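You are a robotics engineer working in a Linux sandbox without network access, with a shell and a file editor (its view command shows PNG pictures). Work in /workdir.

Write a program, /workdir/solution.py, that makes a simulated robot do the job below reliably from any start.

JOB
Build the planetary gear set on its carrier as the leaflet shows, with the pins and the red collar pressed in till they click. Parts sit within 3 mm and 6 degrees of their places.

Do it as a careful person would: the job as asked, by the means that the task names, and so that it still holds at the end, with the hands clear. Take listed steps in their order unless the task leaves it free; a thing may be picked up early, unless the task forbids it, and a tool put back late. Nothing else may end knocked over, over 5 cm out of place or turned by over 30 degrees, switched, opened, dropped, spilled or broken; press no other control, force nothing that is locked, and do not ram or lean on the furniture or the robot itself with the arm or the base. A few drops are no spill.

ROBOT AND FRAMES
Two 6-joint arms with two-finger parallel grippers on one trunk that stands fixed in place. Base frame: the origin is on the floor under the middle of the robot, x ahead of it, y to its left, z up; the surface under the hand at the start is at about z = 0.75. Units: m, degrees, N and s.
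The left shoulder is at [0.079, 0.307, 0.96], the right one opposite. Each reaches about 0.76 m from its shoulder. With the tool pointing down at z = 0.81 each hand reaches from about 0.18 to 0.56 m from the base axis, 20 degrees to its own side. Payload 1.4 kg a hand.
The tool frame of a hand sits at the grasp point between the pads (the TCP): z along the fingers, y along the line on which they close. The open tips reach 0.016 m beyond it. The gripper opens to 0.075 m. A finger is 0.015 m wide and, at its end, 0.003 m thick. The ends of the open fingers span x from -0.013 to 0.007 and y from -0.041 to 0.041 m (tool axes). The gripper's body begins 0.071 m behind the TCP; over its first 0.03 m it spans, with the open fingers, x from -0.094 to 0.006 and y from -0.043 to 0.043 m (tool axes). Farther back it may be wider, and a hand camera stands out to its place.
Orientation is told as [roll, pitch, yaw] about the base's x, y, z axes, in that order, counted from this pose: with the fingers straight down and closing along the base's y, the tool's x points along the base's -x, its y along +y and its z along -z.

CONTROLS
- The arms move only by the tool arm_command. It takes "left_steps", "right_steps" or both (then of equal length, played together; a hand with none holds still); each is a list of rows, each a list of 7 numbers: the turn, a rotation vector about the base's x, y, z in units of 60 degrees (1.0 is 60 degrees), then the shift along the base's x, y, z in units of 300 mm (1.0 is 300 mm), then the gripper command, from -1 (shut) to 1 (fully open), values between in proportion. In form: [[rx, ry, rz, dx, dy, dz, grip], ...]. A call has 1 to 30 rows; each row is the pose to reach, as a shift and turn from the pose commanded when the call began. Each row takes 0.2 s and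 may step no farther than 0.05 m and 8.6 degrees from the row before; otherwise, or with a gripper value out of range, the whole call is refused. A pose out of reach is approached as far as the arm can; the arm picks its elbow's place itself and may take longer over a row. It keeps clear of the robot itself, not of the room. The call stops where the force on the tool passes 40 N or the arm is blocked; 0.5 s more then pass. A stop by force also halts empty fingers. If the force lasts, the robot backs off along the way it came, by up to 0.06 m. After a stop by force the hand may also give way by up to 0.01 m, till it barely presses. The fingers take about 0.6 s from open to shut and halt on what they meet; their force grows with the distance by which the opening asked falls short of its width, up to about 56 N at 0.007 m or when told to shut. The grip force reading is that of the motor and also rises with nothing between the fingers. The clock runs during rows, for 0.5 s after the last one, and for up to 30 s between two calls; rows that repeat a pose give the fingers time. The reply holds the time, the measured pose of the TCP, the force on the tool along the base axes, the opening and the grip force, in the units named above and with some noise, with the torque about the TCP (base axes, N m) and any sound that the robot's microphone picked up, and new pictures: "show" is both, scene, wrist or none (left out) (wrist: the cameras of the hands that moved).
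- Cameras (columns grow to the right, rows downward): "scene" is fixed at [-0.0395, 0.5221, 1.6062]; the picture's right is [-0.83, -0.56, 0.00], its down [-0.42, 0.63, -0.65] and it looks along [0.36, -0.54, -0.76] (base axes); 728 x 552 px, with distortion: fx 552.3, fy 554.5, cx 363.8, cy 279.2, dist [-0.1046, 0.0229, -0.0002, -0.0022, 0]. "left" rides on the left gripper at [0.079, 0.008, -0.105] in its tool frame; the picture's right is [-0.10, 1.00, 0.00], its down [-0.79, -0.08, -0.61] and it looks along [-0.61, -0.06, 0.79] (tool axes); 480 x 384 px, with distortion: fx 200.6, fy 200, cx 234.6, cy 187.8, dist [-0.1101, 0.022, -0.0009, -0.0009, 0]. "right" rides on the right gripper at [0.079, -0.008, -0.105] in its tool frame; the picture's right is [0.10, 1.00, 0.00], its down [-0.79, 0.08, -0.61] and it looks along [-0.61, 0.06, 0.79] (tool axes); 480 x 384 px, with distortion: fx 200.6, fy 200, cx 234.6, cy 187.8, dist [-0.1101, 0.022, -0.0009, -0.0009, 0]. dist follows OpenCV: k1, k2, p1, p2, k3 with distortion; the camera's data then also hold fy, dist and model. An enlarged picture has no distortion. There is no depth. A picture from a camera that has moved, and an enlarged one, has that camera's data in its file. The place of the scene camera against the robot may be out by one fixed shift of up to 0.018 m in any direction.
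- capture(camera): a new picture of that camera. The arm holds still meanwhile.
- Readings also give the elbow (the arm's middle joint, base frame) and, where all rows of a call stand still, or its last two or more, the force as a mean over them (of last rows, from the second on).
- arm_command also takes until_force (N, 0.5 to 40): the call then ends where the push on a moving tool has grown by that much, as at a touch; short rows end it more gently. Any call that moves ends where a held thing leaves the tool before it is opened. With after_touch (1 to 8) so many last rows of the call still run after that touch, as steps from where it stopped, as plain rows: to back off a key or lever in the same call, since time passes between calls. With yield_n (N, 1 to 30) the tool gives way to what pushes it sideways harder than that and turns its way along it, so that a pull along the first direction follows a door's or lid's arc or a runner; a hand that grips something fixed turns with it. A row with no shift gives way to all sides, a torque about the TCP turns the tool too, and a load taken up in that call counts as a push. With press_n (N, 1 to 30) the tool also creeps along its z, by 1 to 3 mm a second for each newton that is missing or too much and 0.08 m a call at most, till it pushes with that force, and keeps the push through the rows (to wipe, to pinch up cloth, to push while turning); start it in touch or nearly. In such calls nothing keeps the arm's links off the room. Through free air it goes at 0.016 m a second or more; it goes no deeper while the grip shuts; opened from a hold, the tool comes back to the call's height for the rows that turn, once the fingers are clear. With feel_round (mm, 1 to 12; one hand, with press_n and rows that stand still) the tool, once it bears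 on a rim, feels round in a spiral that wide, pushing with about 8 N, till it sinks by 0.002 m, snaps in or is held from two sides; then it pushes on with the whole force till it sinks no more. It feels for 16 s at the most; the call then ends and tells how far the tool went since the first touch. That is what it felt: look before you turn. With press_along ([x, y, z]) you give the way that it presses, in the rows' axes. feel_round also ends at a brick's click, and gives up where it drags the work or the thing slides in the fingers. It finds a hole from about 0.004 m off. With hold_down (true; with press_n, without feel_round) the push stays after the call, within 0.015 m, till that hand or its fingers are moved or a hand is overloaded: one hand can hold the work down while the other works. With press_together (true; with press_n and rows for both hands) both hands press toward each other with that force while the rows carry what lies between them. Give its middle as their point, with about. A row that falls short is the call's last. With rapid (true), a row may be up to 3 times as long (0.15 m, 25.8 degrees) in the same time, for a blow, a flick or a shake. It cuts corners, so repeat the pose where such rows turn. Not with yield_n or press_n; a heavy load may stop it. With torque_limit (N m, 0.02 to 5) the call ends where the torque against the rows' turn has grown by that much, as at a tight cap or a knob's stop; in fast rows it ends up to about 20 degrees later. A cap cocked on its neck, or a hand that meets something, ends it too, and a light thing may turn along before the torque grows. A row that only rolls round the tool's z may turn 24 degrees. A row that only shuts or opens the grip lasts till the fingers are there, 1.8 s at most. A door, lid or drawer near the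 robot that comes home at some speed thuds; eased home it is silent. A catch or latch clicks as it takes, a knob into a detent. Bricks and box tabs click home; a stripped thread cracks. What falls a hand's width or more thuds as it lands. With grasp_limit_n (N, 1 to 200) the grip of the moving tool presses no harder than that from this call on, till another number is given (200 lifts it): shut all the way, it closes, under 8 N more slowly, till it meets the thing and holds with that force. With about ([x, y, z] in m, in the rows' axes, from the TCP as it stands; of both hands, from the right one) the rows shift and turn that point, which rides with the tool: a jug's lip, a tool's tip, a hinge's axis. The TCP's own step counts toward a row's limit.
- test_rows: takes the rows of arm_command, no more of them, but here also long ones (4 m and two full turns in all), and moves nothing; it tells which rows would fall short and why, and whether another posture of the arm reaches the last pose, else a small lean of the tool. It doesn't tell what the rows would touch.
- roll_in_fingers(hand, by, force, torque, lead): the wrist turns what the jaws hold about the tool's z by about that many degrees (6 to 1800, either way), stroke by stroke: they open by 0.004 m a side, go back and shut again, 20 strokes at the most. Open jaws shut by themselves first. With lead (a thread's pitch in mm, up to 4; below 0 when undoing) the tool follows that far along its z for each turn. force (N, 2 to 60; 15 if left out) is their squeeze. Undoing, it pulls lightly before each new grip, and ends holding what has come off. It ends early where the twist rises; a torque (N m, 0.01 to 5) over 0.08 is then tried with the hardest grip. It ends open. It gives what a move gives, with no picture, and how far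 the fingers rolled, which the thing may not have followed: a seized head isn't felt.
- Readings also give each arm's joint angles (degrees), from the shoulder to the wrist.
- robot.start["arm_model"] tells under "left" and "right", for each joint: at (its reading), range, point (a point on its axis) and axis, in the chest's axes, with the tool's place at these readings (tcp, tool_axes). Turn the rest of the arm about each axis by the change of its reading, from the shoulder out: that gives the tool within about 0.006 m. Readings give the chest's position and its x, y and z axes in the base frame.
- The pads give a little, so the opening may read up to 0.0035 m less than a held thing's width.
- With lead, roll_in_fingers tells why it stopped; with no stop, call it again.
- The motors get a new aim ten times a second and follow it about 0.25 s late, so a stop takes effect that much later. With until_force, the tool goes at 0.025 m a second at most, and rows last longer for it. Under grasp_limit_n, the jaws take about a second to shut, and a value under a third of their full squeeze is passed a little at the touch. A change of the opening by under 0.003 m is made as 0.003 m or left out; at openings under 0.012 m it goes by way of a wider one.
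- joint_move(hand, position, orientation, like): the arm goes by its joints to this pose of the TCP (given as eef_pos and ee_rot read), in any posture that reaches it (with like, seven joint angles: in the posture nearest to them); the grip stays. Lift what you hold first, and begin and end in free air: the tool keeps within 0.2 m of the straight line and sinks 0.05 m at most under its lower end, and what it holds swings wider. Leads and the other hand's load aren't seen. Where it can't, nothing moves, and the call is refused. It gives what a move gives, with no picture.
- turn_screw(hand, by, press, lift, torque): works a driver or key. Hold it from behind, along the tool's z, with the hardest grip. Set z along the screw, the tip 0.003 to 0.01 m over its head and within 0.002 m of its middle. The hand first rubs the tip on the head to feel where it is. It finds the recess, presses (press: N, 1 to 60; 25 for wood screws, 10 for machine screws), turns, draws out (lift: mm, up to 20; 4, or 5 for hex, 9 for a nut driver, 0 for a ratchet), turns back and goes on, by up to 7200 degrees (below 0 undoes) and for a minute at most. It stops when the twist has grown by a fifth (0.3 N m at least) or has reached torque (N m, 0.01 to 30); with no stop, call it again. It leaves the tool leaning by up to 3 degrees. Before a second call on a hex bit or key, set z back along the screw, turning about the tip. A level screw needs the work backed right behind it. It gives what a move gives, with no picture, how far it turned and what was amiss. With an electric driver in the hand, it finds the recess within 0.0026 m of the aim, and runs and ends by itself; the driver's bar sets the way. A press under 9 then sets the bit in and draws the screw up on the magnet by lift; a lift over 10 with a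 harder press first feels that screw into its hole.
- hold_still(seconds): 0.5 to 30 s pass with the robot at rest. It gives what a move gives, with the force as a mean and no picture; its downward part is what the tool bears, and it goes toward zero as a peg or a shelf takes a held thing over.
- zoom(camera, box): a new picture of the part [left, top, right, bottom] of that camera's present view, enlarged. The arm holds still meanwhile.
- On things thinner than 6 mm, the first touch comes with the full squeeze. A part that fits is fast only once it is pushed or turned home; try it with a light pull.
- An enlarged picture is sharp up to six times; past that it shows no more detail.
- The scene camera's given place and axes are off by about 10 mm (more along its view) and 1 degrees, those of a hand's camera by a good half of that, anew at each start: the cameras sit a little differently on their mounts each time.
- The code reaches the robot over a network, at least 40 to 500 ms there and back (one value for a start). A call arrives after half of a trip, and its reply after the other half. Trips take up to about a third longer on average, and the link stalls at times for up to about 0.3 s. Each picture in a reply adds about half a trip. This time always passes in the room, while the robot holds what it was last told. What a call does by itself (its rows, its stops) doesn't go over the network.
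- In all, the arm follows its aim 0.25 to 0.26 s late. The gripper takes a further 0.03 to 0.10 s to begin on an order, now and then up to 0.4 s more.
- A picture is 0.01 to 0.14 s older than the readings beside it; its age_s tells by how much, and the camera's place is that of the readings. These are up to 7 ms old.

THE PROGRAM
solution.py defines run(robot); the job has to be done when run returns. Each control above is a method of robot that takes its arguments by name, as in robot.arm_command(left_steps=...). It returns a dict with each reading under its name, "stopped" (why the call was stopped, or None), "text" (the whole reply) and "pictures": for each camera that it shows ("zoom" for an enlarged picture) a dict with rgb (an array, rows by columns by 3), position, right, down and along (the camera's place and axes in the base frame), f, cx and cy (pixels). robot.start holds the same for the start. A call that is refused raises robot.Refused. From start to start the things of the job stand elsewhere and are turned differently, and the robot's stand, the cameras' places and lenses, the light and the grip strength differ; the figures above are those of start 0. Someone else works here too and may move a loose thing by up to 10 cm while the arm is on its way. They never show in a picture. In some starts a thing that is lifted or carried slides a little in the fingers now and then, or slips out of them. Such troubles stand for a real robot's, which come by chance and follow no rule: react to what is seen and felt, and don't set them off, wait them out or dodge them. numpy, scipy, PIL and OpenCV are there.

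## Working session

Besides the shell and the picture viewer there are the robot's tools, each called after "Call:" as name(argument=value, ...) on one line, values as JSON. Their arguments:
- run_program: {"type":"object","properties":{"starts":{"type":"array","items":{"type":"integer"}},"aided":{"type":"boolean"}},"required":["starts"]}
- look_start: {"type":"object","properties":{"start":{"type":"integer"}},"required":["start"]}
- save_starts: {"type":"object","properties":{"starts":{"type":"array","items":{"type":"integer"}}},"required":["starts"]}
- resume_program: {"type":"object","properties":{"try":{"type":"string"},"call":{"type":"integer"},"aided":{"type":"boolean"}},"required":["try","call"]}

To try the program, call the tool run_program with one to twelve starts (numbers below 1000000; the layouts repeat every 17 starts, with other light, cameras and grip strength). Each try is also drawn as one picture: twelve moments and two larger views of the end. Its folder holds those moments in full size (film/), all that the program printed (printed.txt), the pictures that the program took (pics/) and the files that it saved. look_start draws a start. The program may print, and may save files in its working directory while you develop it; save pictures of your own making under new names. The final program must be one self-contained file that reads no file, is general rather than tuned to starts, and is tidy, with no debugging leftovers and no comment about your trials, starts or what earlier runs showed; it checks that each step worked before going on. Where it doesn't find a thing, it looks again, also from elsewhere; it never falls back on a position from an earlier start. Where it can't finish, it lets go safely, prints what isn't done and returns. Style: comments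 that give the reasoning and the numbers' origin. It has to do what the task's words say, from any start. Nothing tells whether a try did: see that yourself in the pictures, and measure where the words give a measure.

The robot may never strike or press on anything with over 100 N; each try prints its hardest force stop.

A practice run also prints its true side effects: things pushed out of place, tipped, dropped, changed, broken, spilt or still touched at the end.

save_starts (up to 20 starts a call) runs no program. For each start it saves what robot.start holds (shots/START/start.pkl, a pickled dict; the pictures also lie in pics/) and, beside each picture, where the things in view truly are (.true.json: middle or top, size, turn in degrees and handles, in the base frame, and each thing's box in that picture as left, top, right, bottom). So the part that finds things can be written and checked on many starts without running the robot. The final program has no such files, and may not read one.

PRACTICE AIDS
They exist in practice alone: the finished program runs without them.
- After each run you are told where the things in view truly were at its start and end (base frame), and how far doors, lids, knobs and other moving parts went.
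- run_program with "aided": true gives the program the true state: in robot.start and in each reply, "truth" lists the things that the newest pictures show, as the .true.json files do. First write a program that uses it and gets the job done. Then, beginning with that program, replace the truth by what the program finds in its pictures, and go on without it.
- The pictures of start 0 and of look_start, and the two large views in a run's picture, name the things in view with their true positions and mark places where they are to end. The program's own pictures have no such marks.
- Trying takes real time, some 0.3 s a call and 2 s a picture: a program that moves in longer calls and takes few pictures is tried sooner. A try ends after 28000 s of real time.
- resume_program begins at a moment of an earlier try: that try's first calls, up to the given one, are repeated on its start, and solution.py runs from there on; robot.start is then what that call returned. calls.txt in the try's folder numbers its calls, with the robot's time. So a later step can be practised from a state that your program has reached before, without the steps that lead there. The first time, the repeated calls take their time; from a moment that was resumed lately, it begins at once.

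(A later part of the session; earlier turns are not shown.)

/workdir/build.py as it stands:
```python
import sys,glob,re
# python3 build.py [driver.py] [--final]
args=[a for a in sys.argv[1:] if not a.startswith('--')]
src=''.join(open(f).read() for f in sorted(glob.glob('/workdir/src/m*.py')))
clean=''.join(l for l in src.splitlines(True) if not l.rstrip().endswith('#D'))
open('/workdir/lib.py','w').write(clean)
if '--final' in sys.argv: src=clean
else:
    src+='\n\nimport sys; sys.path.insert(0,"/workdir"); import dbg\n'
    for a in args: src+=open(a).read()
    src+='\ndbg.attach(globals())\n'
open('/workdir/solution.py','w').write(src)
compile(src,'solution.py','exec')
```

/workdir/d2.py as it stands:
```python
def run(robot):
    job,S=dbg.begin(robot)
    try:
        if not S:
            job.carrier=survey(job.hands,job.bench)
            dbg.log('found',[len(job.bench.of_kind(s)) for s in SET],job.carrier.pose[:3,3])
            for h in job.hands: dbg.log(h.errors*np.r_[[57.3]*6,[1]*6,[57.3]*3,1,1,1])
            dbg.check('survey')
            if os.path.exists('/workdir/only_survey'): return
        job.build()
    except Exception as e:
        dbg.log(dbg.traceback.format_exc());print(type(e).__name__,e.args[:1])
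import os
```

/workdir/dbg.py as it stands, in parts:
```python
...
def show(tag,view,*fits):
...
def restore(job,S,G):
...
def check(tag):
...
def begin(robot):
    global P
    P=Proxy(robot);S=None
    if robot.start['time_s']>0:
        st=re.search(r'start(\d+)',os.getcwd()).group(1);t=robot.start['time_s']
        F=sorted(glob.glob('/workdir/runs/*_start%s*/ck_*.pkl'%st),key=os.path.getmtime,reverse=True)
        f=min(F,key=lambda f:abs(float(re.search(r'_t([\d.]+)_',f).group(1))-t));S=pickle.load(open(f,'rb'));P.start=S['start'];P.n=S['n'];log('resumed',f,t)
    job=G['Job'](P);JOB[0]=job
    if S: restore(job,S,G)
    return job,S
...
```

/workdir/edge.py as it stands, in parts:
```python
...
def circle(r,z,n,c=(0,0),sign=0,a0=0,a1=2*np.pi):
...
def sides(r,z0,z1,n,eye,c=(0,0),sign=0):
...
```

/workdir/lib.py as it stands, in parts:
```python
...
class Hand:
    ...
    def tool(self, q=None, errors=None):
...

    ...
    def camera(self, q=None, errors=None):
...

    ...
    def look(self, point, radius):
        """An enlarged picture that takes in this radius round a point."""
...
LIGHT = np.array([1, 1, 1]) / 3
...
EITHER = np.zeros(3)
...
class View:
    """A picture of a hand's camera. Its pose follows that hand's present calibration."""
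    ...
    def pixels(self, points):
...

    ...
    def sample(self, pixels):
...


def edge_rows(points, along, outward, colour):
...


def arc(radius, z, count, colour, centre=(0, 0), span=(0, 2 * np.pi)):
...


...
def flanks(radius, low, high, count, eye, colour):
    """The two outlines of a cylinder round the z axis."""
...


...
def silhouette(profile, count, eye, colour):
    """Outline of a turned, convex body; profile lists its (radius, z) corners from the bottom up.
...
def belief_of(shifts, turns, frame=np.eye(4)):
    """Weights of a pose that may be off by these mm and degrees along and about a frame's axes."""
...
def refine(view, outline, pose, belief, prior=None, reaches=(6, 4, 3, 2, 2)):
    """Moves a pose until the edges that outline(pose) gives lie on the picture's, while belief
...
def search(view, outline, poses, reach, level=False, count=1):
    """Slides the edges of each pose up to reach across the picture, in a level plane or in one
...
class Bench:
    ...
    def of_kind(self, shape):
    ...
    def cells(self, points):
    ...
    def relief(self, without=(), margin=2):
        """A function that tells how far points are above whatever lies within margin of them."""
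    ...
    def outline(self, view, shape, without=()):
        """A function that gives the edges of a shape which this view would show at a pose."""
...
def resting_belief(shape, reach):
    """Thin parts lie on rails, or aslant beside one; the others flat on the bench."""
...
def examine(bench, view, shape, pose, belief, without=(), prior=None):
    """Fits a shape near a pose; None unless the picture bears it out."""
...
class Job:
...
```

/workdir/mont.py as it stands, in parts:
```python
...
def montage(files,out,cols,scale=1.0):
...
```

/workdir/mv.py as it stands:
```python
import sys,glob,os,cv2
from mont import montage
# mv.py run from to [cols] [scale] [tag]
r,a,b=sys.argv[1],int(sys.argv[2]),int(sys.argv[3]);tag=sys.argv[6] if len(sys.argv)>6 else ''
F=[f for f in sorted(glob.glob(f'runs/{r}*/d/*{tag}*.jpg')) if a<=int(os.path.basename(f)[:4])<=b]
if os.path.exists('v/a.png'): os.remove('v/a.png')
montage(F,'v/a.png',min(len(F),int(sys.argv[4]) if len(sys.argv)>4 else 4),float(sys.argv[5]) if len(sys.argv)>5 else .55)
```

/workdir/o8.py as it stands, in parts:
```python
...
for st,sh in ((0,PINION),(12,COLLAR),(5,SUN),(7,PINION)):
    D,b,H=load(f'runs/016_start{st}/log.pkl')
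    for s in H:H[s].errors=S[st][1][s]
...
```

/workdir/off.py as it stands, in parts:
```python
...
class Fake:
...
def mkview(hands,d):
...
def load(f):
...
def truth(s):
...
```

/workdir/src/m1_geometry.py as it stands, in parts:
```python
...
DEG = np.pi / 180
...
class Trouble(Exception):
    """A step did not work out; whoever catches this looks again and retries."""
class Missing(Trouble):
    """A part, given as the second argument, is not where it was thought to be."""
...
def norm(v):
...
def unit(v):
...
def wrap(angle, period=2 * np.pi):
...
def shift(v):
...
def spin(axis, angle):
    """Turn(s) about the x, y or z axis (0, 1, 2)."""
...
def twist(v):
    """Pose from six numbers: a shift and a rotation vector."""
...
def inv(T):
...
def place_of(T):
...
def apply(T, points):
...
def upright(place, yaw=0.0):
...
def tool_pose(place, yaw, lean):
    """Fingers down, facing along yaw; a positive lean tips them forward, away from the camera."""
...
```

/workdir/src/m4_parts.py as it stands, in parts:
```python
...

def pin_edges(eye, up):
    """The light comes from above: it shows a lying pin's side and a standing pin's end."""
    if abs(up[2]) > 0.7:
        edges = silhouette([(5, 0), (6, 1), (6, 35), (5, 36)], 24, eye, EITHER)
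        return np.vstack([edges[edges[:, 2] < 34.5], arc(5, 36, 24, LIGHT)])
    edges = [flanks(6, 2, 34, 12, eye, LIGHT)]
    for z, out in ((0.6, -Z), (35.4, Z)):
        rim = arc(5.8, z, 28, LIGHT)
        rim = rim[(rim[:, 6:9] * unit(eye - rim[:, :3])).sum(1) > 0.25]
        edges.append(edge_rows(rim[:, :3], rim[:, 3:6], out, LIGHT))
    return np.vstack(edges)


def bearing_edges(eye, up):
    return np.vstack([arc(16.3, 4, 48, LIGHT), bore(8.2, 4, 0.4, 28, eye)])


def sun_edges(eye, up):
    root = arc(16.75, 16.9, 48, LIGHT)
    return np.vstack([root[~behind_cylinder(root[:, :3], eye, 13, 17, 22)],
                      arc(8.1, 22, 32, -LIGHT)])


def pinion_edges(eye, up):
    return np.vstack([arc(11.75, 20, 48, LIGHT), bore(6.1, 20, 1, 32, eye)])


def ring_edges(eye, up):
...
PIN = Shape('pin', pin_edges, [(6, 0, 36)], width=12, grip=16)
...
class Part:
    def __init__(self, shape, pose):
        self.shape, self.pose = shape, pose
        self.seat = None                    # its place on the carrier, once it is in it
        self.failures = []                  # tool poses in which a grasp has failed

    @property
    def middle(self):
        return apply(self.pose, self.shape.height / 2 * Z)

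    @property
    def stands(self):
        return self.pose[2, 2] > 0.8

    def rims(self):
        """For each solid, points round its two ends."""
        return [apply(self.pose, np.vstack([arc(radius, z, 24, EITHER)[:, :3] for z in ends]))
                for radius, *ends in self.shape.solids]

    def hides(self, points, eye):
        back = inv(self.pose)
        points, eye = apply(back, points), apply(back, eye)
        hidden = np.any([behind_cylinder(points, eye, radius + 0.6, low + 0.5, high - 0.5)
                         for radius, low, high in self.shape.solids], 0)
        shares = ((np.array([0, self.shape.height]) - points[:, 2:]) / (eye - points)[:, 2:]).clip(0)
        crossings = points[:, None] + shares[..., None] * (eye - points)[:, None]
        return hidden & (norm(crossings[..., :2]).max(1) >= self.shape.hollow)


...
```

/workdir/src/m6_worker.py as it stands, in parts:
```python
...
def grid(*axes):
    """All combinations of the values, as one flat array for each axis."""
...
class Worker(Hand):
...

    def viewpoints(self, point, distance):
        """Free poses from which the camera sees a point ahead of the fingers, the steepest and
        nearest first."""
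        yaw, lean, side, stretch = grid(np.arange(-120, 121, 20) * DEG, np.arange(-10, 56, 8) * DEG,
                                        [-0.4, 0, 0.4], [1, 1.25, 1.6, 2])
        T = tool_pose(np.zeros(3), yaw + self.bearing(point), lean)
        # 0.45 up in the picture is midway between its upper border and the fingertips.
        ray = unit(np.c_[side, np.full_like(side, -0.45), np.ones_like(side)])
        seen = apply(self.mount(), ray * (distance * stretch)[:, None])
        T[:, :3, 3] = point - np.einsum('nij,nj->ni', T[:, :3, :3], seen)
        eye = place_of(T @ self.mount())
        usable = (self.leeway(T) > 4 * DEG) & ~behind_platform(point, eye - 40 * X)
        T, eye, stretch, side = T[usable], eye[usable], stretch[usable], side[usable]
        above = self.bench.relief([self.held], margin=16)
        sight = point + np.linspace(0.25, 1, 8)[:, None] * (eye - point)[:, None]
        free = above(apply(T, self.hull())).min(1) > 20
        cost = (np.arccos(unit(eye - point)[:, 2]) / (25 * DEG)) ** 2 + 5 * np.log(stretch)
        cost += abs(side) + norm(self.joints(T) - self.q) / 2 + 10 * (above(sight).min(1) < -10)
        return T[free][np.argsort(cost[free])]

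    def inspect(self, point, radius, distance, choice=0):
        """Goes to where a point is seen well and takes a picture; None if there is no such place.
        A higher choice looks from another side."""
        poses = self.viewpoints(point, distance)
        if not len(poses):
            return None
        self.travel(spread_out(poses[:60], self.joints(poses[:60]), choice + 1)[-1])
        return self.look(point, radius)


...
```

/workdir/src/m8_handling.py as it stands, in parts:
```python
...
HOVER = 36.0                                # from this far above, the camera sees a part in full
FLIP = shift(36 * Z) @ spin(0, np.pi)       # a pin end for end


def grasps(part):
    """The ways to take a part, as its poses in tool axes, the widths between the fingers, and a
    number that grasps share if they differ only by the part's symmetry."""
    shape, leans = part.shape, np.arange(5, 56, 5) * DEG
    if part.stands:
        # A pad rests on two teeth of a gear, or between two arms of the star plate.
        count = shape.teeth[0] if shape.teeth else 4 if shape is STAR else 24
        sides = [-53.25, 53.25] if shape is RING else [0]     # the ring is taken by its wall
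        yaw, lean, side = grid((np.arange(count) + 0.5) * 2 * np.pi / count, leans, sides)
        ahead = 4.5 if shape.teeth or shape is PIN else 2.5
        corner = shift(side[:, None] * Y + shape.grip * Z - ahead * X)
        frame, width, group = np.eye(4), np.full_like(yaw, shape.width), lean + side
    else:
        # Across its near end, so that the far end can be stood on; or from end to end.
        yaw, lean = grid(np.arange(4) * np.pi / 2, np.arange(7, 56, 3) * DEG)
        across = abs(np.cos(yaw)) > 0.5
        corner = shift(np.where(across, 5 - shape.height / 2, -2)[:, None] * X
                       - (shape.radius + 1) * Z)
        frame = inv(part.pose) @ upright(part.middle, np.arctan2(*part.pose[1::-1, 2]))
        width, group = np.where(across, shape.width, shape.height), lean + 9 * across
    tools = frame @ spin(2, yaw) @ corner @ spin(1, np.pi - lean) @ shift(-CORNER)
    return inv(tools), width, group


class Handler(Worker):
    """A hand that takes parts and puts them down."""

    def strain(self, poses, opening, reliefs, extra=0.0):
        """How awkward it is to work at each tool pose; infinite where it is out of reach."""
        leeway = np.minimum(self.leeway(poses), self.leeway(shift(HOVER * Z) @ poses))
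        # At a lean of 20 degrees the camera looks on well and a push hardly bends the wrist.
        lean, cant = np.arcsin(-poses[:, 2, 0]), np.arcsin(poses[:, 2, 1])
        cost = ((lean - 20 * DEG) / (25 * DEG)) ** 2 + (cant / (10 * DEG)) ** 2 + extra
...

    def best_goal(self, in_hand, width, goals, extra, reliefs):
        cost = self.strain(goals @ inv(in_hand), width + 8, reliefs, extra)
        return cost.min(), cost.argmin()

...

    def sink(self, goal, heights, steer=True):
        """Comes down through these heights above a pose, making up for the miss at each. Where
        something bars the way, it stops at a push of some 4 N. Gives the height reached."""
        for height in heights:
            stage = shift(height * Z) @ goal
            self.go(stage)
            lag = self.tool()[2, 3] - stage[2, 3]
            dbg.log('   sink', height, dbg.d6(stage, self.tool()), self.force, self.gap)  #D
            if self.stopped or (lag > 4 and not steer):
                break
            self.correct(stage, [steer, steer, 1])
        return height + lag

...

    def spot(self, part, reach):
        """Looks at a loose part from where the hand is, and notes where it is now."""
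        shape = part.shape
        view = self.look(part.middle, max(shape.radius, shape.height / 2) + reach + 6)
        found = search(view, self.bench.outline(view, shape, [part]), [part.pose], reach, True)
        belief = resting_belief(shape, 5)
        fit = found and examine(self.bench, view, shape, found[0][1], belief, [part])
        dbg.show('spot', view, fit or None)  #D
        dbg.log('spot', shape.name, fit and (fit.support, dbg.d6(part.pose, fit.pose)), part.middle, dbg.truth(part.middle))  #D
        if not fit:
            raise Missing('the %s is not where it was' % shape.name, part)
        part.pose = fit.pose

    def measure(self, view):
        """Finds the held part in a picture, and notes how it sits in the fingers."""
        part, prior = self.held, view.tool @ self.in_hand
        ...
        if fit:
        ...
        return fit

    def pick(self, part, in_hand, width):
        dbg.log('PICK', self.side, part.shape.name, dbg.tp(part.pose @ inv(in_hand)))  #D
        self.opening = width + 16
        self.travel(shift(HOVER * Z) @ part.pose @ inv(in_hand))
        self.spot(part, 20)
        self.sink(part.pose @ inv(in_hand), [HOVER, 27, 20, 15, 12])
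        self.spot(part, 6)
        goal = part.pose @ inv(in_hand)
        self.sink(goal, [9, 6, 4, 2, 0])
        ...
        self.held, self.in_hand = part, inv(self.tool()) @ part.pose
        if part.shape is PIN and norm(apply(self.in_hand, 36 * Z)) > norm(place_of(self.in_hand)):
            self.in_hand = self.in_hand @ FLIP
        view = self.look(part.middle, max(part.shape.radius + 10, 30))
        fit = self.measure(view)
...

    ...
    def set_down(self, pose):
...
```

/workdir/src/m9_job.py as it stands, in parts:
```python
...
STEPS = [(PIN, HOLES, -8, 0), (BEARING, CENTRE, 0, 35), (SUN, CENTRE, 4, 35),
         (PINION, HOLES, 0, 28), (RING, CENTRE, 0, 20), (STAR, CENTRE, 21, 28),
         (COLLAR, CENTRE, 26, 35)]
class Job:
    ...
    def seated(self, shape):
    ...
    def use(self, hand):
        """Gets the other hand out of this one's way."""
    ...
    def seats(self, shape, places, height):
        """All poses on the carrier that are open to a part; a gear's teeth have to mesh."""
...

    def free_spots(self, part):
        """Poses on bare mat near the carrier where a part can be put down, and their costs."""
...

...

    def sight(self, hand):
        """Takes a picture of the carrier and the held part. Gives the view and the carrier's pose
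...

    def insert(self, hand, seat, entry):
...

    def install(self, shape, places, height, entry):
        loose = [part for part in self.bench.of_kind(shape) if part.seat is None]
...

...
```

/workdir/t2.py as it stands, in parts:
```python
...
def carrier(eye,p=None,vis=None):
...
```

View /workdir/v/a.png

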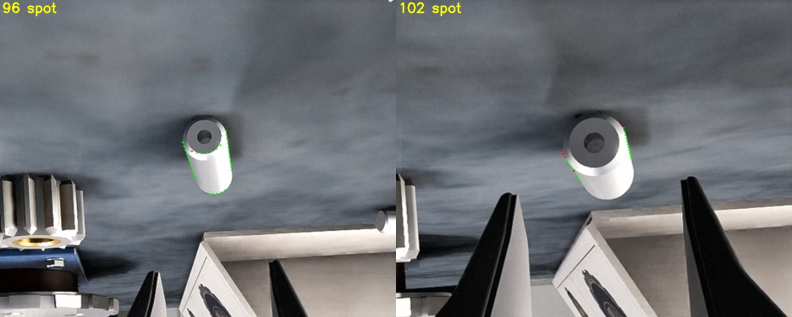

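```bash
cd /workdir; cat > o9.py <<'E'
from off import *
R=pickle.load(open('det.pkl','rb'));S=pickle.load(open('cal.pkl','rb'));ims=[]
for st in (0,16,3,5,7,9,12,14):
    D,b,H=load(f'runs/016_start{st}/log.pkl')
    for s in H:H[s].errors=S[st][1][s]
    V=[mkview(H,d) for d in D['views']];best={}
    for r in R:
        if r[0]==st and r[2]=='pin' and r[3]>=0 and r[4]>.7:
            v=V[r[1]];T=r[11];c=unit(v.eye-apply(T,18*Z))@T[:3,2];k=(r[3],c>0)
            if abs(c)>max(.3,best.get(k,[0])[0]): best[k]=(abs(c),v,apply(T,(36 if c>0 else 0)*Z))
    for k in sorted(best):
        c,v,p=best[k];im=cv2.resize(cv2.getRectSubPix(v.lens['rgb'][...,::-1].copy(),(44,44),tuple(map(float,v.pixels(p)))),(110,110),interpolation=cv2.INTER_CUBIC);cv2.putText(im,'%d.%d'%(st,k[0]),(2,12),0,.45,(0,255,255));ims.append(im)
montage(ims,'v/b.png',13)
D,b,H=load(f'runs/016_start16/log.pkl');a=cv2.resize(D['views'][15][3]['rgb'][::-1,::-1,::-1],None,fx=1.45,fy=1.45,interpolation=cv2.INTER_CUBIC);c=cv2.resize(D['views'][23][3]['rgb'][::-1,::-1,::-1],None,fx=1.45,fy=1.45,interpolation=cv2.INTER_CUBIC)
B=cv2.imread('v/b.png');A=np.zeros((a.shape[0],B.shape[1],3),np.uint8);A[:,:a.shape[1]*2]=np.hstack([a,c]);cv2.imwrite('v/a.png',np.vstack([B,A]))
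E
rm v/a.png; python3 o9.py; ls v
```

```text
a.png
b.png
```

View /workdir/v/a.png

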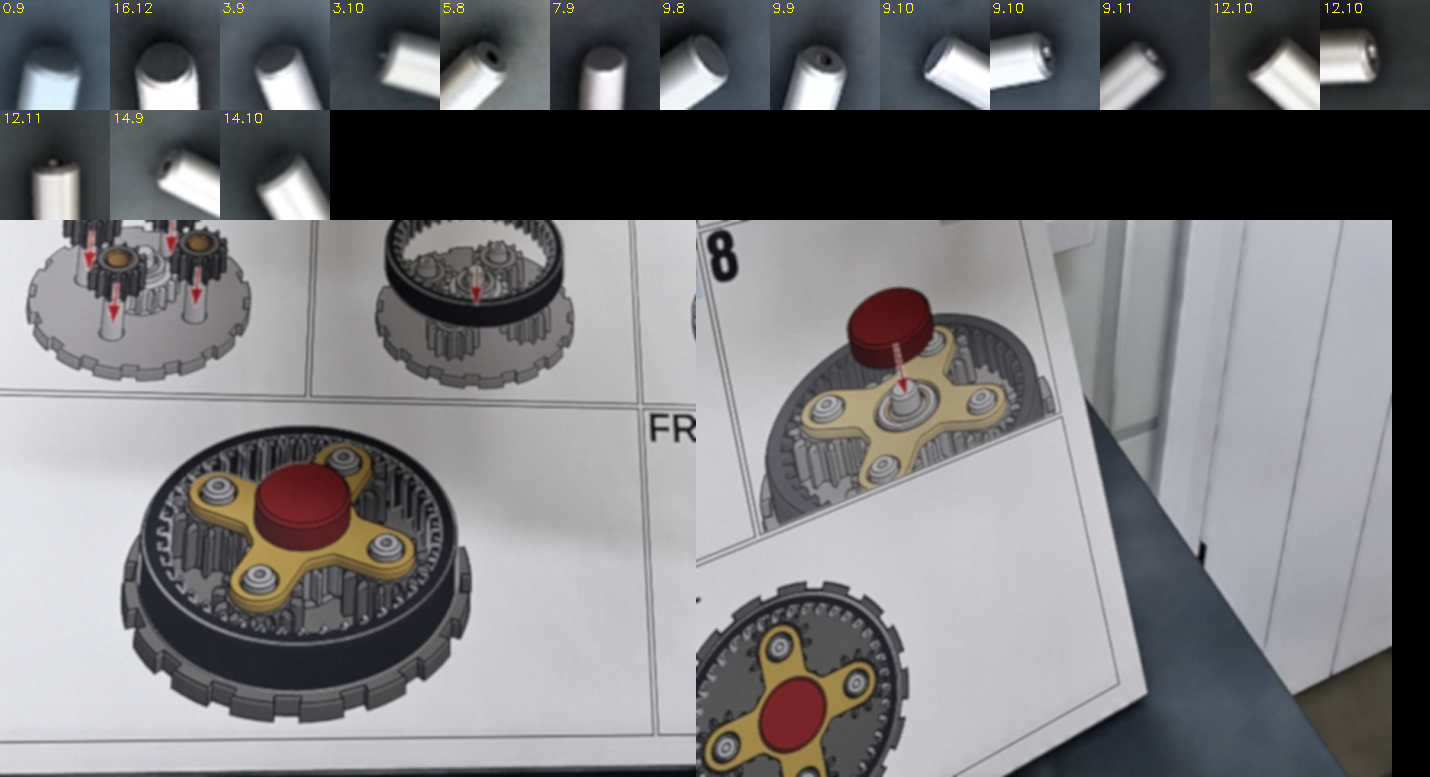

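```bash
cd /workdir
python3 - <<'E'
s=open('src/m4_parts.py').read()
a=s.index('def pin_edges');b=s.index('def bearing_edges')
s=s[:a]+'''def pin_edges(eye, up):
    """The light comes from above: it shows a standing pin's end, and a lying pin's upper side."""
    if abs(up[2]) > 0.7:
        edges = silhouette([(5.4, 0), (6, 0.6), (6, 34.5), (4.5, 36)], 24, eye, EITHER)
        return np.vstack([edges[edges[:, 2] < 34], arc(4.5, 36, 24, LIGHT),
                          arc(2.1, 36, 12, EITHER)])
    edges = [flanks(6, 2, 34, 12, eye, LIGHT)]
    for z, out in ((0, -Z), (36, Z)):
        facing = (eye - z * Z) @ out > 0
        rim = arc(5, z, 32, LIGHT) if facing else arc(5.7, z - 0.7 * out[2], 32, LIGHT)
        rim = rim[(rim[:, 6:9] @ up > 0.2) & (rim[:, 6:9] @ unit(eye * [1, 1, 0]) > 0.2)]
        beyond = unit(out + (-0.7 if facing else 0.7) * rim[:, 6:9])
        edges.append(edge_rows(rim[:, :3], rim[:, 3:6], beyond, LIGHT))
    return np.vstack(edges)


def socket_end(view, pose):
    """Which end of a pin has the socket that the leaflet shows on top: 1 for the upper end of this
    pose, -1 for the other, 0 if neither faces the camera. The plain end is evenly grey."""
    facing = unit(view.eye - apply(pose, 18 * Z)) @ pose[:3, 2]
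    face = np.vstack([arc(radius, 36 * (facing > 0), 8 * radius, LIGHT) for radius in (1, 2, 3)])
    grey = np.log(view.sample(view.pixels(apply(pose, face[:, :3]))).mean(-1) + 20)
    dbg.log('socket', facing, grey.std())  #D
    return 0 if abs(facing) < 0.5 else np.sign(facing) * np.sign(grey.std() - 0.06)


'''+s[b:]
s=s.replace("""        self.failures = []""","""        self.studied_by = None              # the side whose camera has had a close look at it
        self.failures = []""")
s=s.replace('''    def rims(self):''','''    @property
    def lies(self):
        return abs(self.pose[2, 2]) < 0.6

    def flipped(self):
        return self.pose @ shift(self.shape.height * Z) @ spin(0, np.pi)

    def rims(self):''')
open('src/m4_parts.py','w').write(s)

s=open('src/m6_worker.py').read()
s=s.replace('''    def viewpoints(self, point, distance):
        """Free poses from which the camera sees a point ahead of the fingers, the steepest and
        nearest first."""''','''    def viewpoints(self, point, distance, sides=(Z,)):
        """Free poses from which the camera sees a point ahead of the fingers; first those that
        are near, and that look from one of these sides."""''')
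s=s.replace("cost = (np.arccos(unit(eye - point)[:, 2]) / (25 * DEG)) ** 2 + 5 * np.log(stretch)",
"""askew = np.arccos((unit(eye - point) @ np.transpose(sides)).max(1).clip(max=1))
        cost = (askew / (22 * DEG)) ** 2 + 5 * np.log(stretch)""")
s=s.replace("def inspect(self, point, radius, distance, choice=0):","def inspect(self, point, radius, distance, choice=0, sides=(Z,)):")
s=s.replace("poses = self.viewpoints(point, distance)\n","poses = self.viewpoints(point, distance, sides)\n")
open('src/m6_worker.py','w').write(s)

s=open('src/m8_handling.py').read()
s=s.replace("FLIP = shift(36 * Z) @ spin(0, np.pi)       # a pin end for end\n","")
s=s.replace("    if part.stands:\n        # A pad","    if not part.lies:\n        # A pad")
s=s.replace("frame, width, group = np.eye(4), np.full_like(yaw, shape.width), lean + side","""frame = np.eye(4) if part.stands else inv(part.pose) @ part.flipped()
        width, group = np.full_like(yaw, shape.width), lean + side""")
s=s.replace("width, group = np.where(across, shape.width, shape.height), lean + 9 * across","width, group = np.where(across, shape.width, shape.height), lean + 9 * yaw")
s=s.replace('''class Handler(Worker):''','''def attitudes(shape, in_hand):
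    """The poses, over the origin, in which a part so held can be put on the bench."""
    x, y, z = in_hand[:3, 2]
    leans = wrap(np.arctan2(-x, -z) + np.arange(4) * np.pi / 2)
    for lean in [20 * DEG] if abs(y) > 0.7 else leans[abs(leans) < 60 * DEG]:
        pose = tool_pose(np.zeros(3), 0.0, lean) @ in_hand
        up = np.rint(pose[2, 2])
        pose = twist(np.r_[0, 0, 0, np.cross(pose[:3, 2], up * Z)]) @ pose
        yield shift((shape.height / 2 if up else shape.radius) * Z - Part(shape, pose).middle) @ pose


class Handler(Worker):''')
a=s.index('    def best_goal(');b=s.index('    def sink(')
s=s[:a]+'''    def best_goal(self, in_hand, width, goals_for, reliefs):
        """goals_for(hand, in_hand) gives the poses open to a part so held, and what they cost."""
        goals, extra = goals_for(self, in_hand)
        cost = self.strain(goals @ inv(in_hand), width + 8, reliefs, extra)
        return cost.min(), goals[cost.argmin()]

    def plan(self, part, goals_for, reliefs):
        """The easiest grasp that also gets the part to one of the goals: cost, grasp, width."""
        in_hand, width, group = grasps(part)
        tools = part.pose @ inv(in_hand)
        cost = np.zeros(len(tools))
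        for failed in part.failures:
            cost += 3 * np.exp(-norm(norm(tools[:, :3, :3] - failed[:3, :3])) / 0.6)
        for value in np.unique(width):
            same = width == value
            cost[same] = self.strain(tools[same], value + 14, reliefs, cost[same])
        best, done = (np.inf, None, None), set()
        for k in np.argsort(cost):
            if cost[k] < best[0] and group[k] not in done:
                done.add(group[k])
                total = cost[k] + self.best_goal(in_hand[k], width[k], goals_for, reliefs)[0]
                if total < best[0]:
                    best = total, in_hand[k], width[k]
        return best

'''+s[b:]
a=s.index('    def spot(');b=s.index('    def measure(')
s=s[:a]+'''    def spot(self, view, part, reach, belief):
        """Finds a loose part within reach of its last pose, and notes where it is now."""
        shape = part.shape
        found = search(view, self.bench.outline(view, shape, [part]), [part.pose], reach)
        fit = found and examine(self.bench, view, shape, found[0][1], belief, [part], part.pose)
        dbg.show('spot', view, fit or None)  #D
        dbg.log('spot', shape.name, fit and fit.support, fit and dbg.d6(part.pose, fit.pose), part.middle, dbg.truth(part.middle))  #D
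        if not fit:
            raise Missing('the %s is not where it was' % shape.name, part)
        part.pose = fit.pose

    def study(self, part):
        """Takes a close look at a part: from above, or aslant to see the end of a lying pin."""
        axis = part.pose[:3, 2] * part.lies
        size = max(part.shape.radius, part.shape.height / 2)
        view = self.inspect(part.middle, size + 18, 150 + size, sides=unit(Z + [axis, -axis]))
        if not view:
            raise Trouble('the %s cannot be seen from near' % part.shape.name)
        self.spot(view, part, 14, resting_belief(part.shape, 8))
        if part.shape is PIN and socket_end(view, part.pose) < 0:
            part.pose = part.flipped()
        part.studied_by = self.side

    def home_in(self, part):
        """Looks at a part from between the fingers. This view may be flat, so it says little
        about the distance, and that stays as it was."""
        size = max(part.shape.radius, part.shape.height / 2)
        view = self.look(part.middle, size + 12)
        self.spot(view, part, 7, belief_of([1.5, 1.5, 1], [1, 1, 5]))
        if part.shape is PIN and socket_end(view, part.pose) < 0:
            part.pose = part.flipped()
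            raise Trouble('the pin lies the other way round')

'''+s[b:]
s=s.replace("        self.spot(part, 20)\n","        self.home_in(part)\n").replace("        self.spot(part, 6)\n","        self.home_in(part)\n")
s=s.replace('''        if part.shape is PIN and norm(apply(self.in_hand, 36 * Z)) > norm(place_of(self.in_hand)):
            self.in_hand = self.in_hand @ FLIP
''','')
s=s.replace("        self.opening = width + 16\n","        self.opening, part.studied_by = width + 16, None\n")
open('src/m8_handling.py','w').write(s)

s=open('src/m9_job.py').read()
a=s.index('    def free_spots(');b=s.index('    def sight(')
s=s[:a]+'''    def on_carrier(self, step):
        goals = self.carrier.pose @ self.seats(*step[:3])
        return lambda hand, in_hand: (goals, 0)

    def on_bench(self, part):
        """Goals on bare mat near the carrier, where a part can be taken anew."""
        bench = self.bench
        spots = bench.spots[::10, ::10].reshape(-1, 3)
        taken = bench.relief([part], 0)(bench.spots) < -1
        room = ndimage.distance_transform_edt(~taken)[bench.cells(spots)] * bench.CELL
        cost = norm(spots - place_of(self.carrier.pose)) / 80
        cost += (part.shape.radius + 45 - room).clip(0) / 5
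        best = np.argsort(cost)[:60]
        which, yaw = grid(best, np.arange(24) * 15 * DEG)

        def goals_for(hand, in_hand):
            ways = list(attitudes(part.shape, in_hand))
            goals = np.concatenate([upright(spots[which], yaw) @ way for way in ways])
            # Upright is best. A lying part is stood up most easily with its top toward the arm.
            away = (goals[:, :3, 2] * unit(place_of(goals) - hand.chain.base)).sum(1)
            up = goals[:, 2, 2]
            return goals, np.tile(cost[which], len(ways)) + 20 * (1 - up) + 4 * away * (up < 0.5)
        return goals_for

    def reliefs(self, part):
        return [self.bench.relief([part], margin) for margin in (2, 6, 12)]

    def choose(self, parts, goals_of):
        """The cost, grasp, width, hand and part by which one of the goals is most easily reached."""
        options = []
        for part in parts:
            goals_for, reliefs = goals_of(part), self.reliefs(part)
            options += [(*hand.plan(part, goals_for, reliefs), hand, part) for hand in self.hands]
        dbg.log('options', np.array([o[0] for o in options]))  #D
        return min(options, key=lambda option: option[0], default=(np.inf,))

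'''+s[b:]
a=s.index('    def install(')
s=s[:a]+'''    def advance(self, step):
        """Takes the next move toward getting one more part of this step in its place."""
        shape, _, _, entry = step
        loose = [part for part in self.bench.of_kind(shape) if part.seat is None]
        loose = [part for part in loose if part.studied_by] or loose
        cost, *plan = self.choose([part for part in loose if part.stands],
                                  lambda part: self.on_carrier(step))
        direct = cost < 25
        if not direct:
            cost, *plan = self.choose(loose, self.on_bench)
        if cost == np.inf:
            raise Trouble('no hand reaches the %s' % shape.name)
        in_hand, width, hand, part = plan
        self.use(hand)
        if part.studied_by != hand.side:
            return hand.study(part)
        hand.pick(part, in_hand, width)
        goals_for = self.on_carrier(step) if direct else self.on_bench(part)
        goal = hand.best_goal(hand.in_hand, width, goals_for, self.reliefs(part))[1]
        if direct:
            self.insert(hand, inv(self.carrier.pose) @ goal, entry)
        else:
            hand.set_down(goal)

    def build(self):
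        for step in STEPS:
            while len(self.seated(step[0])) < len(step[1]):
                dbg.check(step[0].name)  #D
                self.advance(step)
'''
open('src/m9_job.py','w').write(s)
E
python3 build.py d2.py; python3 -c "
from off import *
D,b,H=load('runs/016_start16/log.pkl');print(np.degrees([H['left'].chain.low,H['left'].chain.high]))"
```

```text
[[-173.    -88.    -11.76  -74.23  -88.   -118.  ]
 [ 148.    118.    161.24  101.77   88.    118.  ]]
```

Call:
resume_program(try="runs/017_start16", call=93, aided=true)

```text
start 16: the program ran to its end; ended at 415 s after 120 calls; force stops 0; side effects: none; picture: runs/019_start16/film.png
truly, at the start (base frame, m): needle thrust bearing middle [0.315, -0.151, 0.761], turned -89.0 degrees; centre gear middle [0.259, -0.322, 0.761], turned 3.0 degrees; planet pinion middle [0.388, -0.209, 0.76], turned 119.0 degrees; planet pinion middle [0.566, 0.262, 0.76], turned 137.0 degrees; planet pinion middle [0.495, 0.102, 0.76], turned 46.0 degrees; planet pinion middle [0.361, 0.293, 0.76], turned 111.0 degrees; ring gear middle [0.402, -0.366, 0.76], turned 147.0 degrees; star plate middle [0.305, -0.044, 0.764], turned -45.0 degrees; pinion pin middle [0.412, 0.078, 0.756], turned -65.0 degrees; pinion pin middle [0.395, 0.156, 0.756], turned 170.0 degrees; pinion pin middle [0.552, 0.147, 0.756], turned 104.0 degrees; lock collar middle [0.244, -0.39, 0.756], turned 139.0 degrees; bore plug middle [0.31, 0.406, 0.76], turned -90.0 degrees; bore plug middle [0.31, 0.458, 0.76], turned -90.0 degrees; bore plug middle [0.31, 0.354, 0.76], turned -90.0 degrees; retaining bar middle [0.385, 0.435, 0.764], turned -90.0 degrees
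truly, at the end (base frame, m): needle thrust bearing middle [0.315, -0.151, 0.761], turned -89.0 degrees; centre gear middle [0.259, -0.322, 0.761], turned 3.0 degrees; planet pinion middle [0.388, -0.209, 0.76], turned 119.0 degrees; planet pinion middle [0.566, 0.262, 0.76], turned 137.0 degrees; planet pinion middle [0.495, 0.102, 0.76], turned 46.0 degrees; planet pinion middle [0.361, 0.293, 0.76], turned 111.0 degrees; ring gear middle [0.402, -0.366, 0.76], turned 147.0 degrees; star plate middle [0.305, -0.044, 0.764], turned -45.0 degrees; pinion pin middle [0.412, 0.078, 0.756], turned -65.0 degrees; pinion pin middle [0.521, -0.182, 0.768], turned -92.0 degrees; pinion pin middle [0.669, 0.055, 0.756], turned -2.0 degrees; pinion pin middle [0.425, -0.08, 0.792], turned 71.0 degrees; lock collar middle [0.244, -0.39, 0.756], turned 139.0 degrees; leaflet middle [0.68, -0.186, 0.883], turned -86.0 degrees; planet carrier middle [0.46, -0.08, 0.786], turned -90.0 degrees; bore plug middle [0.31, 0.458, 0.76], turned -90.0 degrees
Missing ('the pin is not where it was',)
```

```bash
cd /workdir; ./lg 019 0 999 'sink|File|~~|\^\^|CHECK'; python3 mv.py 019 0 999 6 .4
```

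```text
  93 resumed /workdir/runs/018_start16/ck_0093_t228.0_pin.pkl 228.00
  93 options []
  93 options [12.1 11.2 187.8 inf 11.9 19.3 11.1 29.2]
  95 spot pin 0.95 [2.0 -3.0 -1.3 1.2 0.3 0.1] [546.3 153.6 756.1] pinion pin [552.0 147.0 756.0] yaw 104.0 tilt 90
  95 socket 0.70 0.21
  95 no time in last reply
  95 options []
  95 options [10.9 30.1]
  95 PICK left pin [543.3 171.2 763.2 -76.5 49.0 0.0]
  97 spot pin 0.99 [1.4 1.0 -1.5 -0.8 -0.2 0.4] [548.3 150.6 755.1] pinion pin [552.0 147.0 756.0] yaw 104.0 tilt 90
  97 socket 0.94 0.22
 103 spot pin 0.78 [-0.3 0.2 -1.5 -0.1 -0.0 0.1] [549.5 151.6 753.3] pinion pin [552.0 147.0 756.0] yaw 104.0 tilt 90
 103 socket 0.98 0.19
 109 gripped 10.50 [0.2 -0.1 0.5 -0.3 -0.2 0.3]
 110 held None None 10.50 pinion pin [552.0 147.0 756.0] yaw -161.0 tilt 89
 111 lifted 10.50 [0.5 -0.3 -1.0] [-18.9 -0.4 35.2]
 111 SET DOWN [522.0 48.3 789.0 75.0 -40.6 0.3]
 114 held None None 10.50 pinion pin [523.0 40.0 786.0] yaw 68.0 tilt 4
 123 options [0.6 0.7]
 125 spot pin 0.91 [3.0 -1.4 1.3 0.4 -0.0 -0.0] [520.0 40.0 768.0] pinion pin [525.0 37.0 768.0] yaw 68.0 tilt 0
 125 socket 1.00 0.09
 125 no time in last reply
 125 options [0.6 0.7]
 125 PICK left pin [517.6 40.6 784.3 -22.3 24.9 0.4]
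 128 spot pin 0.75 [-2.1 2.0 -2.0 -0.7 -1.1 -0.2] [523.0 38.5 769.3] pinion pin [525.0 37.0 768.0] yaw 68.0 tilt 0
 128 socket 0.69 0.45
 134 spot pin 0.91 [0.5 -0.4 -0.9 -0.1 -0.3 -0.0] [520.5 40.8 767.3] pinion pin [525.0 37.0 768.0] yaw 68.0 tilt 0
 134 socket 0.59 0.60
 140 gripped 10.60 [0.2 -0.4 -0.4 0.4 0.5 0.1]
 141 held None None 10.60 pinion pin [525.0 38.0 769.0] yaw 68.0 tilt 0
 142 lifted 10.60 [0.3 -0.1 -0.8] [8.4 0.2 31.9]
 142 INSERT [-35.0 0.0 -8.0] [418.7 -77.0 806.6 -22.4 24.4 0.1]
 144 held 0.96 [1.7 0.1 0.3 0.4 0.2 -0.0] 10.60 pinion pin [429.0 -81.0 820.0] yaw 67.0 tilt 2
 144 carrier 0.90 239 [-0.3 0.4 -1.1 0.0 0.2 0.2]
 149 held 0.98 [0.0 -0.0 0.0 -0.2 -0.0 0.0] 10.60 pinion pin [425.0 -80.0 805.0] yaw 68.0 tilt 2
 149 carrier 0.89 210 [-0.0 0.2 -1.0 0.0 0.2 0.2]
 149 miss [-0.9 0.2 13.7 -0.4 0.1 -0.3]
 153 held 0.94 [-0.1 0.1 0.1 0.2 -0.0 -0.0] 10.60 pinion pin [425.0 -80.0 803.0] yaw 68.0 tilt 2
 153 carrier 0.91 210 [0.0 0.3 -1.2 0.0 0.2 0.2]
 153 miss [-1.2 0.2 11.8 -0.2 0.1 -0.3]
 157 held 0.98 [0.0 -0.1 0.0 -0.3 -0.1 0.0] 10.60 pinion pin [425.0 -81.0 801.0] yaw 68.0 tilt 2
 157 carrier 0.88 211 [0.1 0.1 -1.0 0.0 0.2 0.1]
 157 miss [-0.9 -0.2 10.2 -0.5 -0.0 -0.3]
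 161 held 0.92 [0.0 0.1 -0.0 0.5 0.1 -0.1] 10.60 pinion pin [425.0 -80.0 800.0] yaw 68.0 tilt 2
 161 carrier 0.89 209 [0.1 0.4 -1.0 0.1 0.2 0.1]
 161 miss [-0.7 0.4 9.3 0.3 0.2 -0.2]
 167 reached 7.37 entry 8.00
 168 held 0.96 [-0.2 0.1 0.0 0.1 0.4 0.0] 10.60 pinion pin [426.0 -80.0 798.0] yaw 68.0 tilt 2
 168 carrier 0.91 203 [-0.1 0.2 -1.1 0.0 0.2 0.2]
 169 push 8 [-1.1 0.5 2.6 0.2 0.1 -0.3] [-3.1 3.4 9.7] False
 170 TEXT heard: snap
 170 push 14 [-1.8 1.0 -2.6 0.2 0.2 -0.4] [-0.3 0.2 14.9] False
 171 push 20 [-2.4 2.9 -4.6 1.0 0.6 -0.3] [-1.7 0.4 19.1] False
 172 push 26 [-5.1 4.4 -9.5 1.8 0.9 -0.5] [-0.9 -0.4 24.6] False
 173 STOPPED stopped in row 4 (left hand): the arm was blocked; the commanded pose is now the measured one
 173 push 32 [-0.0 0.4 -1.8 0.6 -0.7 -0.3] [-1.4 1.9 4.8] False
 174 eased [-1.2 -0.8 -1.8 0.5 -0.1 -0.5] [0.5 -0.7 4.5]
 175 held None None 10.60 pinion pin [425.0 -80.0 792.0] yaw 71.0 tilt 2
 175 carrier 0.88 184 [-1.1 0.1 -2.2 0.0 0.4 0.1]
 178 carrier 0.96 181 [-0.3 -0.7 -0.5 -0.0 0.2 0.1]
 178 SEATED 0.67 [-0.1 0.1 0.2 0.2 -0.1 -0.1] pinion pin [425.0 -80.0 792.0] yaw 71.0 tilt 1
 178 no time in last reply
 178 options []
 178 options [11.6 11.2 187.8 inf 11.9 19.3]
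 183 spot pin 0.96 [2.5 1.3 1.6 -0.2 -1.1 -0.4] [394.6 157.5 756.6] pinion pin [395.0 156.0 756.0] yaw 170.0 tilt 90
 183 socket 0.76 0.28
 183 no time in last reply
 183 options []
 183 options [11.6 11.5]
 183 PICK right pin [377.8 162.3 766.7 -10.0 43.0 -0.0]
 185 spot pin 0.97 [1.2 0.3 1.5 0.0 0.2 -0.0] [397.1 158.9 757.9] pinion pin [395.0 156.0 756.0] yaw 170.0 tilt 90
 185 socket 0.92 0.19
 191 spot pin 0.92 [-0.3 -0.5 0.1 0.4 2.2 0.5] [398.3 159.2 759.4] pinion pin [395.0 156.0 756.0] yaw 170.0 tilt 90
 191 socket 0.97 0.23
 197 gripped 10.30 [0.6 1.4 0.3 0.7 -0.4 0.0]
 198 held 1.00 [-0.6 1.0 -0.5 -0.0 -0.2 -0.3] 10.30 pinion pin [395.0 156.0 756.0] yaw -95.0 tilt 90
 199 lifted 10.30 [2.0 3.5 -1.1] [-20.1 -0.8 31.8]
 199 SET DOWN [520.5 -190.1 786.2 -90.0 -47.8 0.4]
 202 held 0.87 [0.1 0.4 0.1 -1.4 -0.3 0.1] 10.30 pinion pin [521.0 -181.0 790.0] yaw -91.0 tilt 1
 211 options [4.2 0.4]
 213 spot pin None None [520.0 -180.0 768.0] pinion pin [521.0 -182.0 768.0] yaw -92.0 tilt 0
 213 Traceback (most recent call last):
    job.build()
    self.advance(step)
    return hand.study(part)
    self.spot(view, part, 14, resting_belief(part.shape, 8))
    raise Missing('the %s is not where it was' % shape.name, part)
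<run_path>.Missing: ('the pin is not where it was', <<run_path>.Part object at 0x7f813eb92a80>)
```

View /workdir/v/a.png

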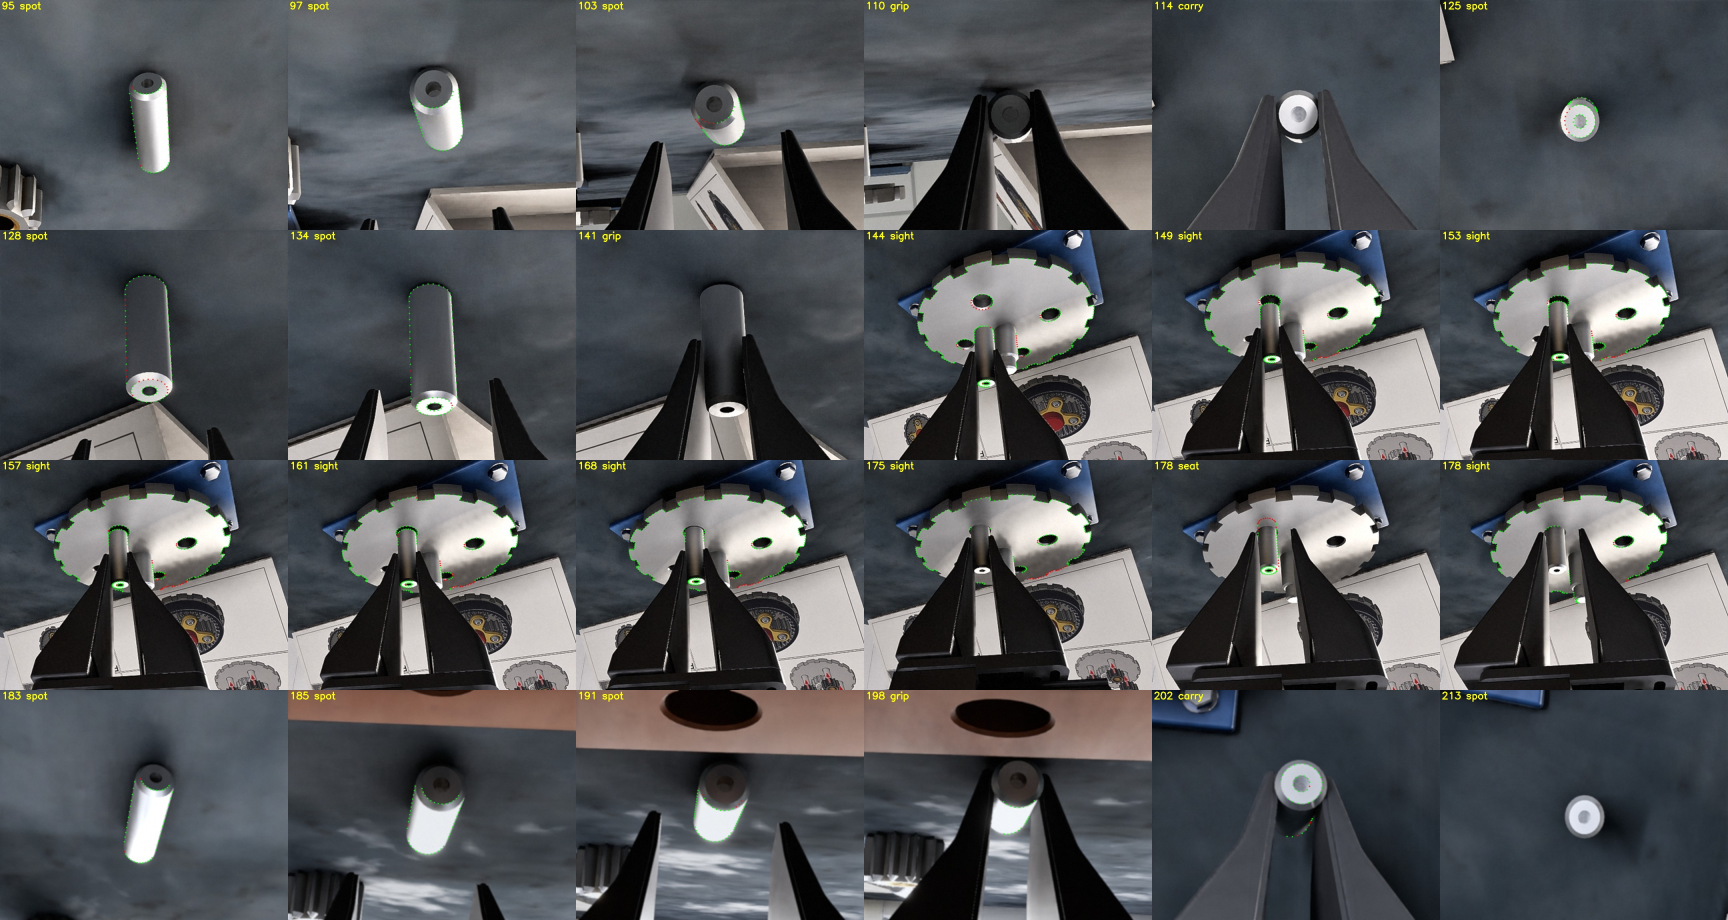

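```bash
cd /workdir; cat >> off.py <<'E'
import lib,dbg
def ld(run,n):
    d=glob.glob(f'/workdir/runs/{run}*')[0];S=pickle.load(open(sorted(glob.glob(d+'/ck_*.pkl'))[0],'rb'));job=Job(Fake(S['start']));dbg.restore(job,S,vars(lib))
    side,q,gap,lens,target,S=pickle.load(open(d+'/d/%04d.pkl'%n,'rb'));dbg.restore(job,S,vars(lib));h=job.hands[side=='right'];h.q=q;h.gap=gap
    return job,h,View(lens,h,target)
def nearest(job,p,shape=None): return min([x for x in job.bench.parts if shape in(None,x.shape)],key=lambda x:norm(x.middle-p))
def crop(v,p,r,size,*fits):
    c=v.pixels(p);w=r*v.lens['f']/apply(v.to_camera,p)[2];s=size/(2*w)
    im=cv2.warpAffine(v.lens['rgb'][...,::-1].copy(),np.array([[s,0,-(c[0]-w)*s],[0,s,-(c[1]-w)*s]]),(size,size),flags=cv2.INTER_CUBIC)
    for f in fits:
      if f is not None and len(f.edges):
        for a,q in zip(f.agree,(v.pixels(apply(f.pose,f.edges[:,:3]))-c+w)*s): cv2.circle(im,(int(q[0]*16),int(q[1]*16)),18,(0,255,0) if a>.3 else (0,0,255),-1,cv2.LINE_AA,4)
    return im
def label(im,t): cv2.putText(im,t,(3,14),0,.5,(0,255,255));return im
E
cat > o10.py <<'E'
from off import *
ims=[]
for n in (95,103,110,198,114,202,125,213,128,134,141,149,175,178):
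    job,h,v=ld('019',n);p=h.held or nearest(job,v.target,PIN)
    if n==178:p=job.seated(PIN)[0]
    T=v.tool@h.in_hand if h.held else p.pose
    f=refine(v,job.bench.outline(v,PIN,[p,job.carrier]),T,belief_of([1.5,1.5,1],2))
    ims.append(label(crop(v,apply(f.pose,18*Z),20,250,f),'%d %.2f %d'%(n,f.support,len(f.edges))))
montage(ims,'v/a.png',7)
E
rm v/a.png; python3 o10.py; ./lg 019 144 167 'held|carrier|miss'
```

```text
 145    sink 23.00 [1.6 -0.3 -0.0 -0.1 0.2 -0.3] [0.0 0.2 0.8] 10.60
 146    sink 19.00 [1.3 -0.3 1.1 -0.1 -0.0 -0.3] [0.2 -0.7 0.0] 10.60
 147    sink 16.00 [0.2 0.0 -0.9 -0.1 0.1 -0.3] [0.7 -1.0 0.5] 10.60
 148    sink 14.00 [-0.1 -0.1 0.2 -0.2 0.1 -0.3] [0.3 0.5 0.2] 10.60
 150    sink 13.00 [-0.5 -0.3 0.9 -0.4 0.1 -0.3] [0.0 -0.3 -0.3] 10.60
 151    sink 12.50 [-0.3 -0.0 -0.3 -0.3 0.1 -0.3] [-0.8 -0.1 0.5] 10.60
 152    sink 12.00 [-0.3 -0.0 0.2 -0.3 0.1 -0.3] [0.2 0.0 0.5] 10.60
 154    sink 12.00 [-0.3 -0.3 -0.2 -0.1 0.1 -0.3] [0.5 0.0 0.0] 10.60
 155    sink 11.50 [-0.3 -0.3 -0.4 -0.1 0.1 -0.3] [-0.5 0.2 -0.5] 10.60
 156    sink 11.00 [-0.2 -0.3 -0.4 -0.1 0.1 -0.2] [-0.4 -0.1 0.5] 10.60
 158    sink 11.00 [-0.3 0.2 -2.0 -0.2 0.1 -0.3] [-1.1 2.6 0.2] 10.60
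 159    sink 10.50 [-0.2 0.2 -1.4 -0.2 0.1 -0.2] [-1.3 1.8 -0.9] 10.60
 160    sink 10.00 [0.1 0.3 -0.3 -0.1 0.0 -0.1] [-1.8 1.4 0.3] 10.60
 162    sink 11.00 [0.2 -0.9 -1.4 0.2 0.2 -0.3] [0.8 -0.4 0.1] 10.60
 163    sink 10.50 [-0.2 -0.5 -1.5 0.2 0.2 -0.3] [1.3 -1.8 -1.1] 10.60
 164    sink 10.00 [-0.2 -0.5 -1.0 0.2 0.2 -0.3] [1.1 -1.3 -1.1] 10.60
 164 CHECKPOINT aligned 334.8
 165    sink 8.00 [-0.2 -0.3 0.8 0.2 0.1 -0.3] [-0.3 -0.6 0.0] 10.60
 166    sink 5.50 [-0.1 -0.3 3.1 0.2 0.1 -0.2] [0.8 -0.9 1.2] 10.60
 167    sink 3.00 [-0.1 -0.2 4.4 0.1 -0.0 -0.2] [0.7 -1.0 0.6] 10.60
 167 reached 7.37 entry 8.00
```

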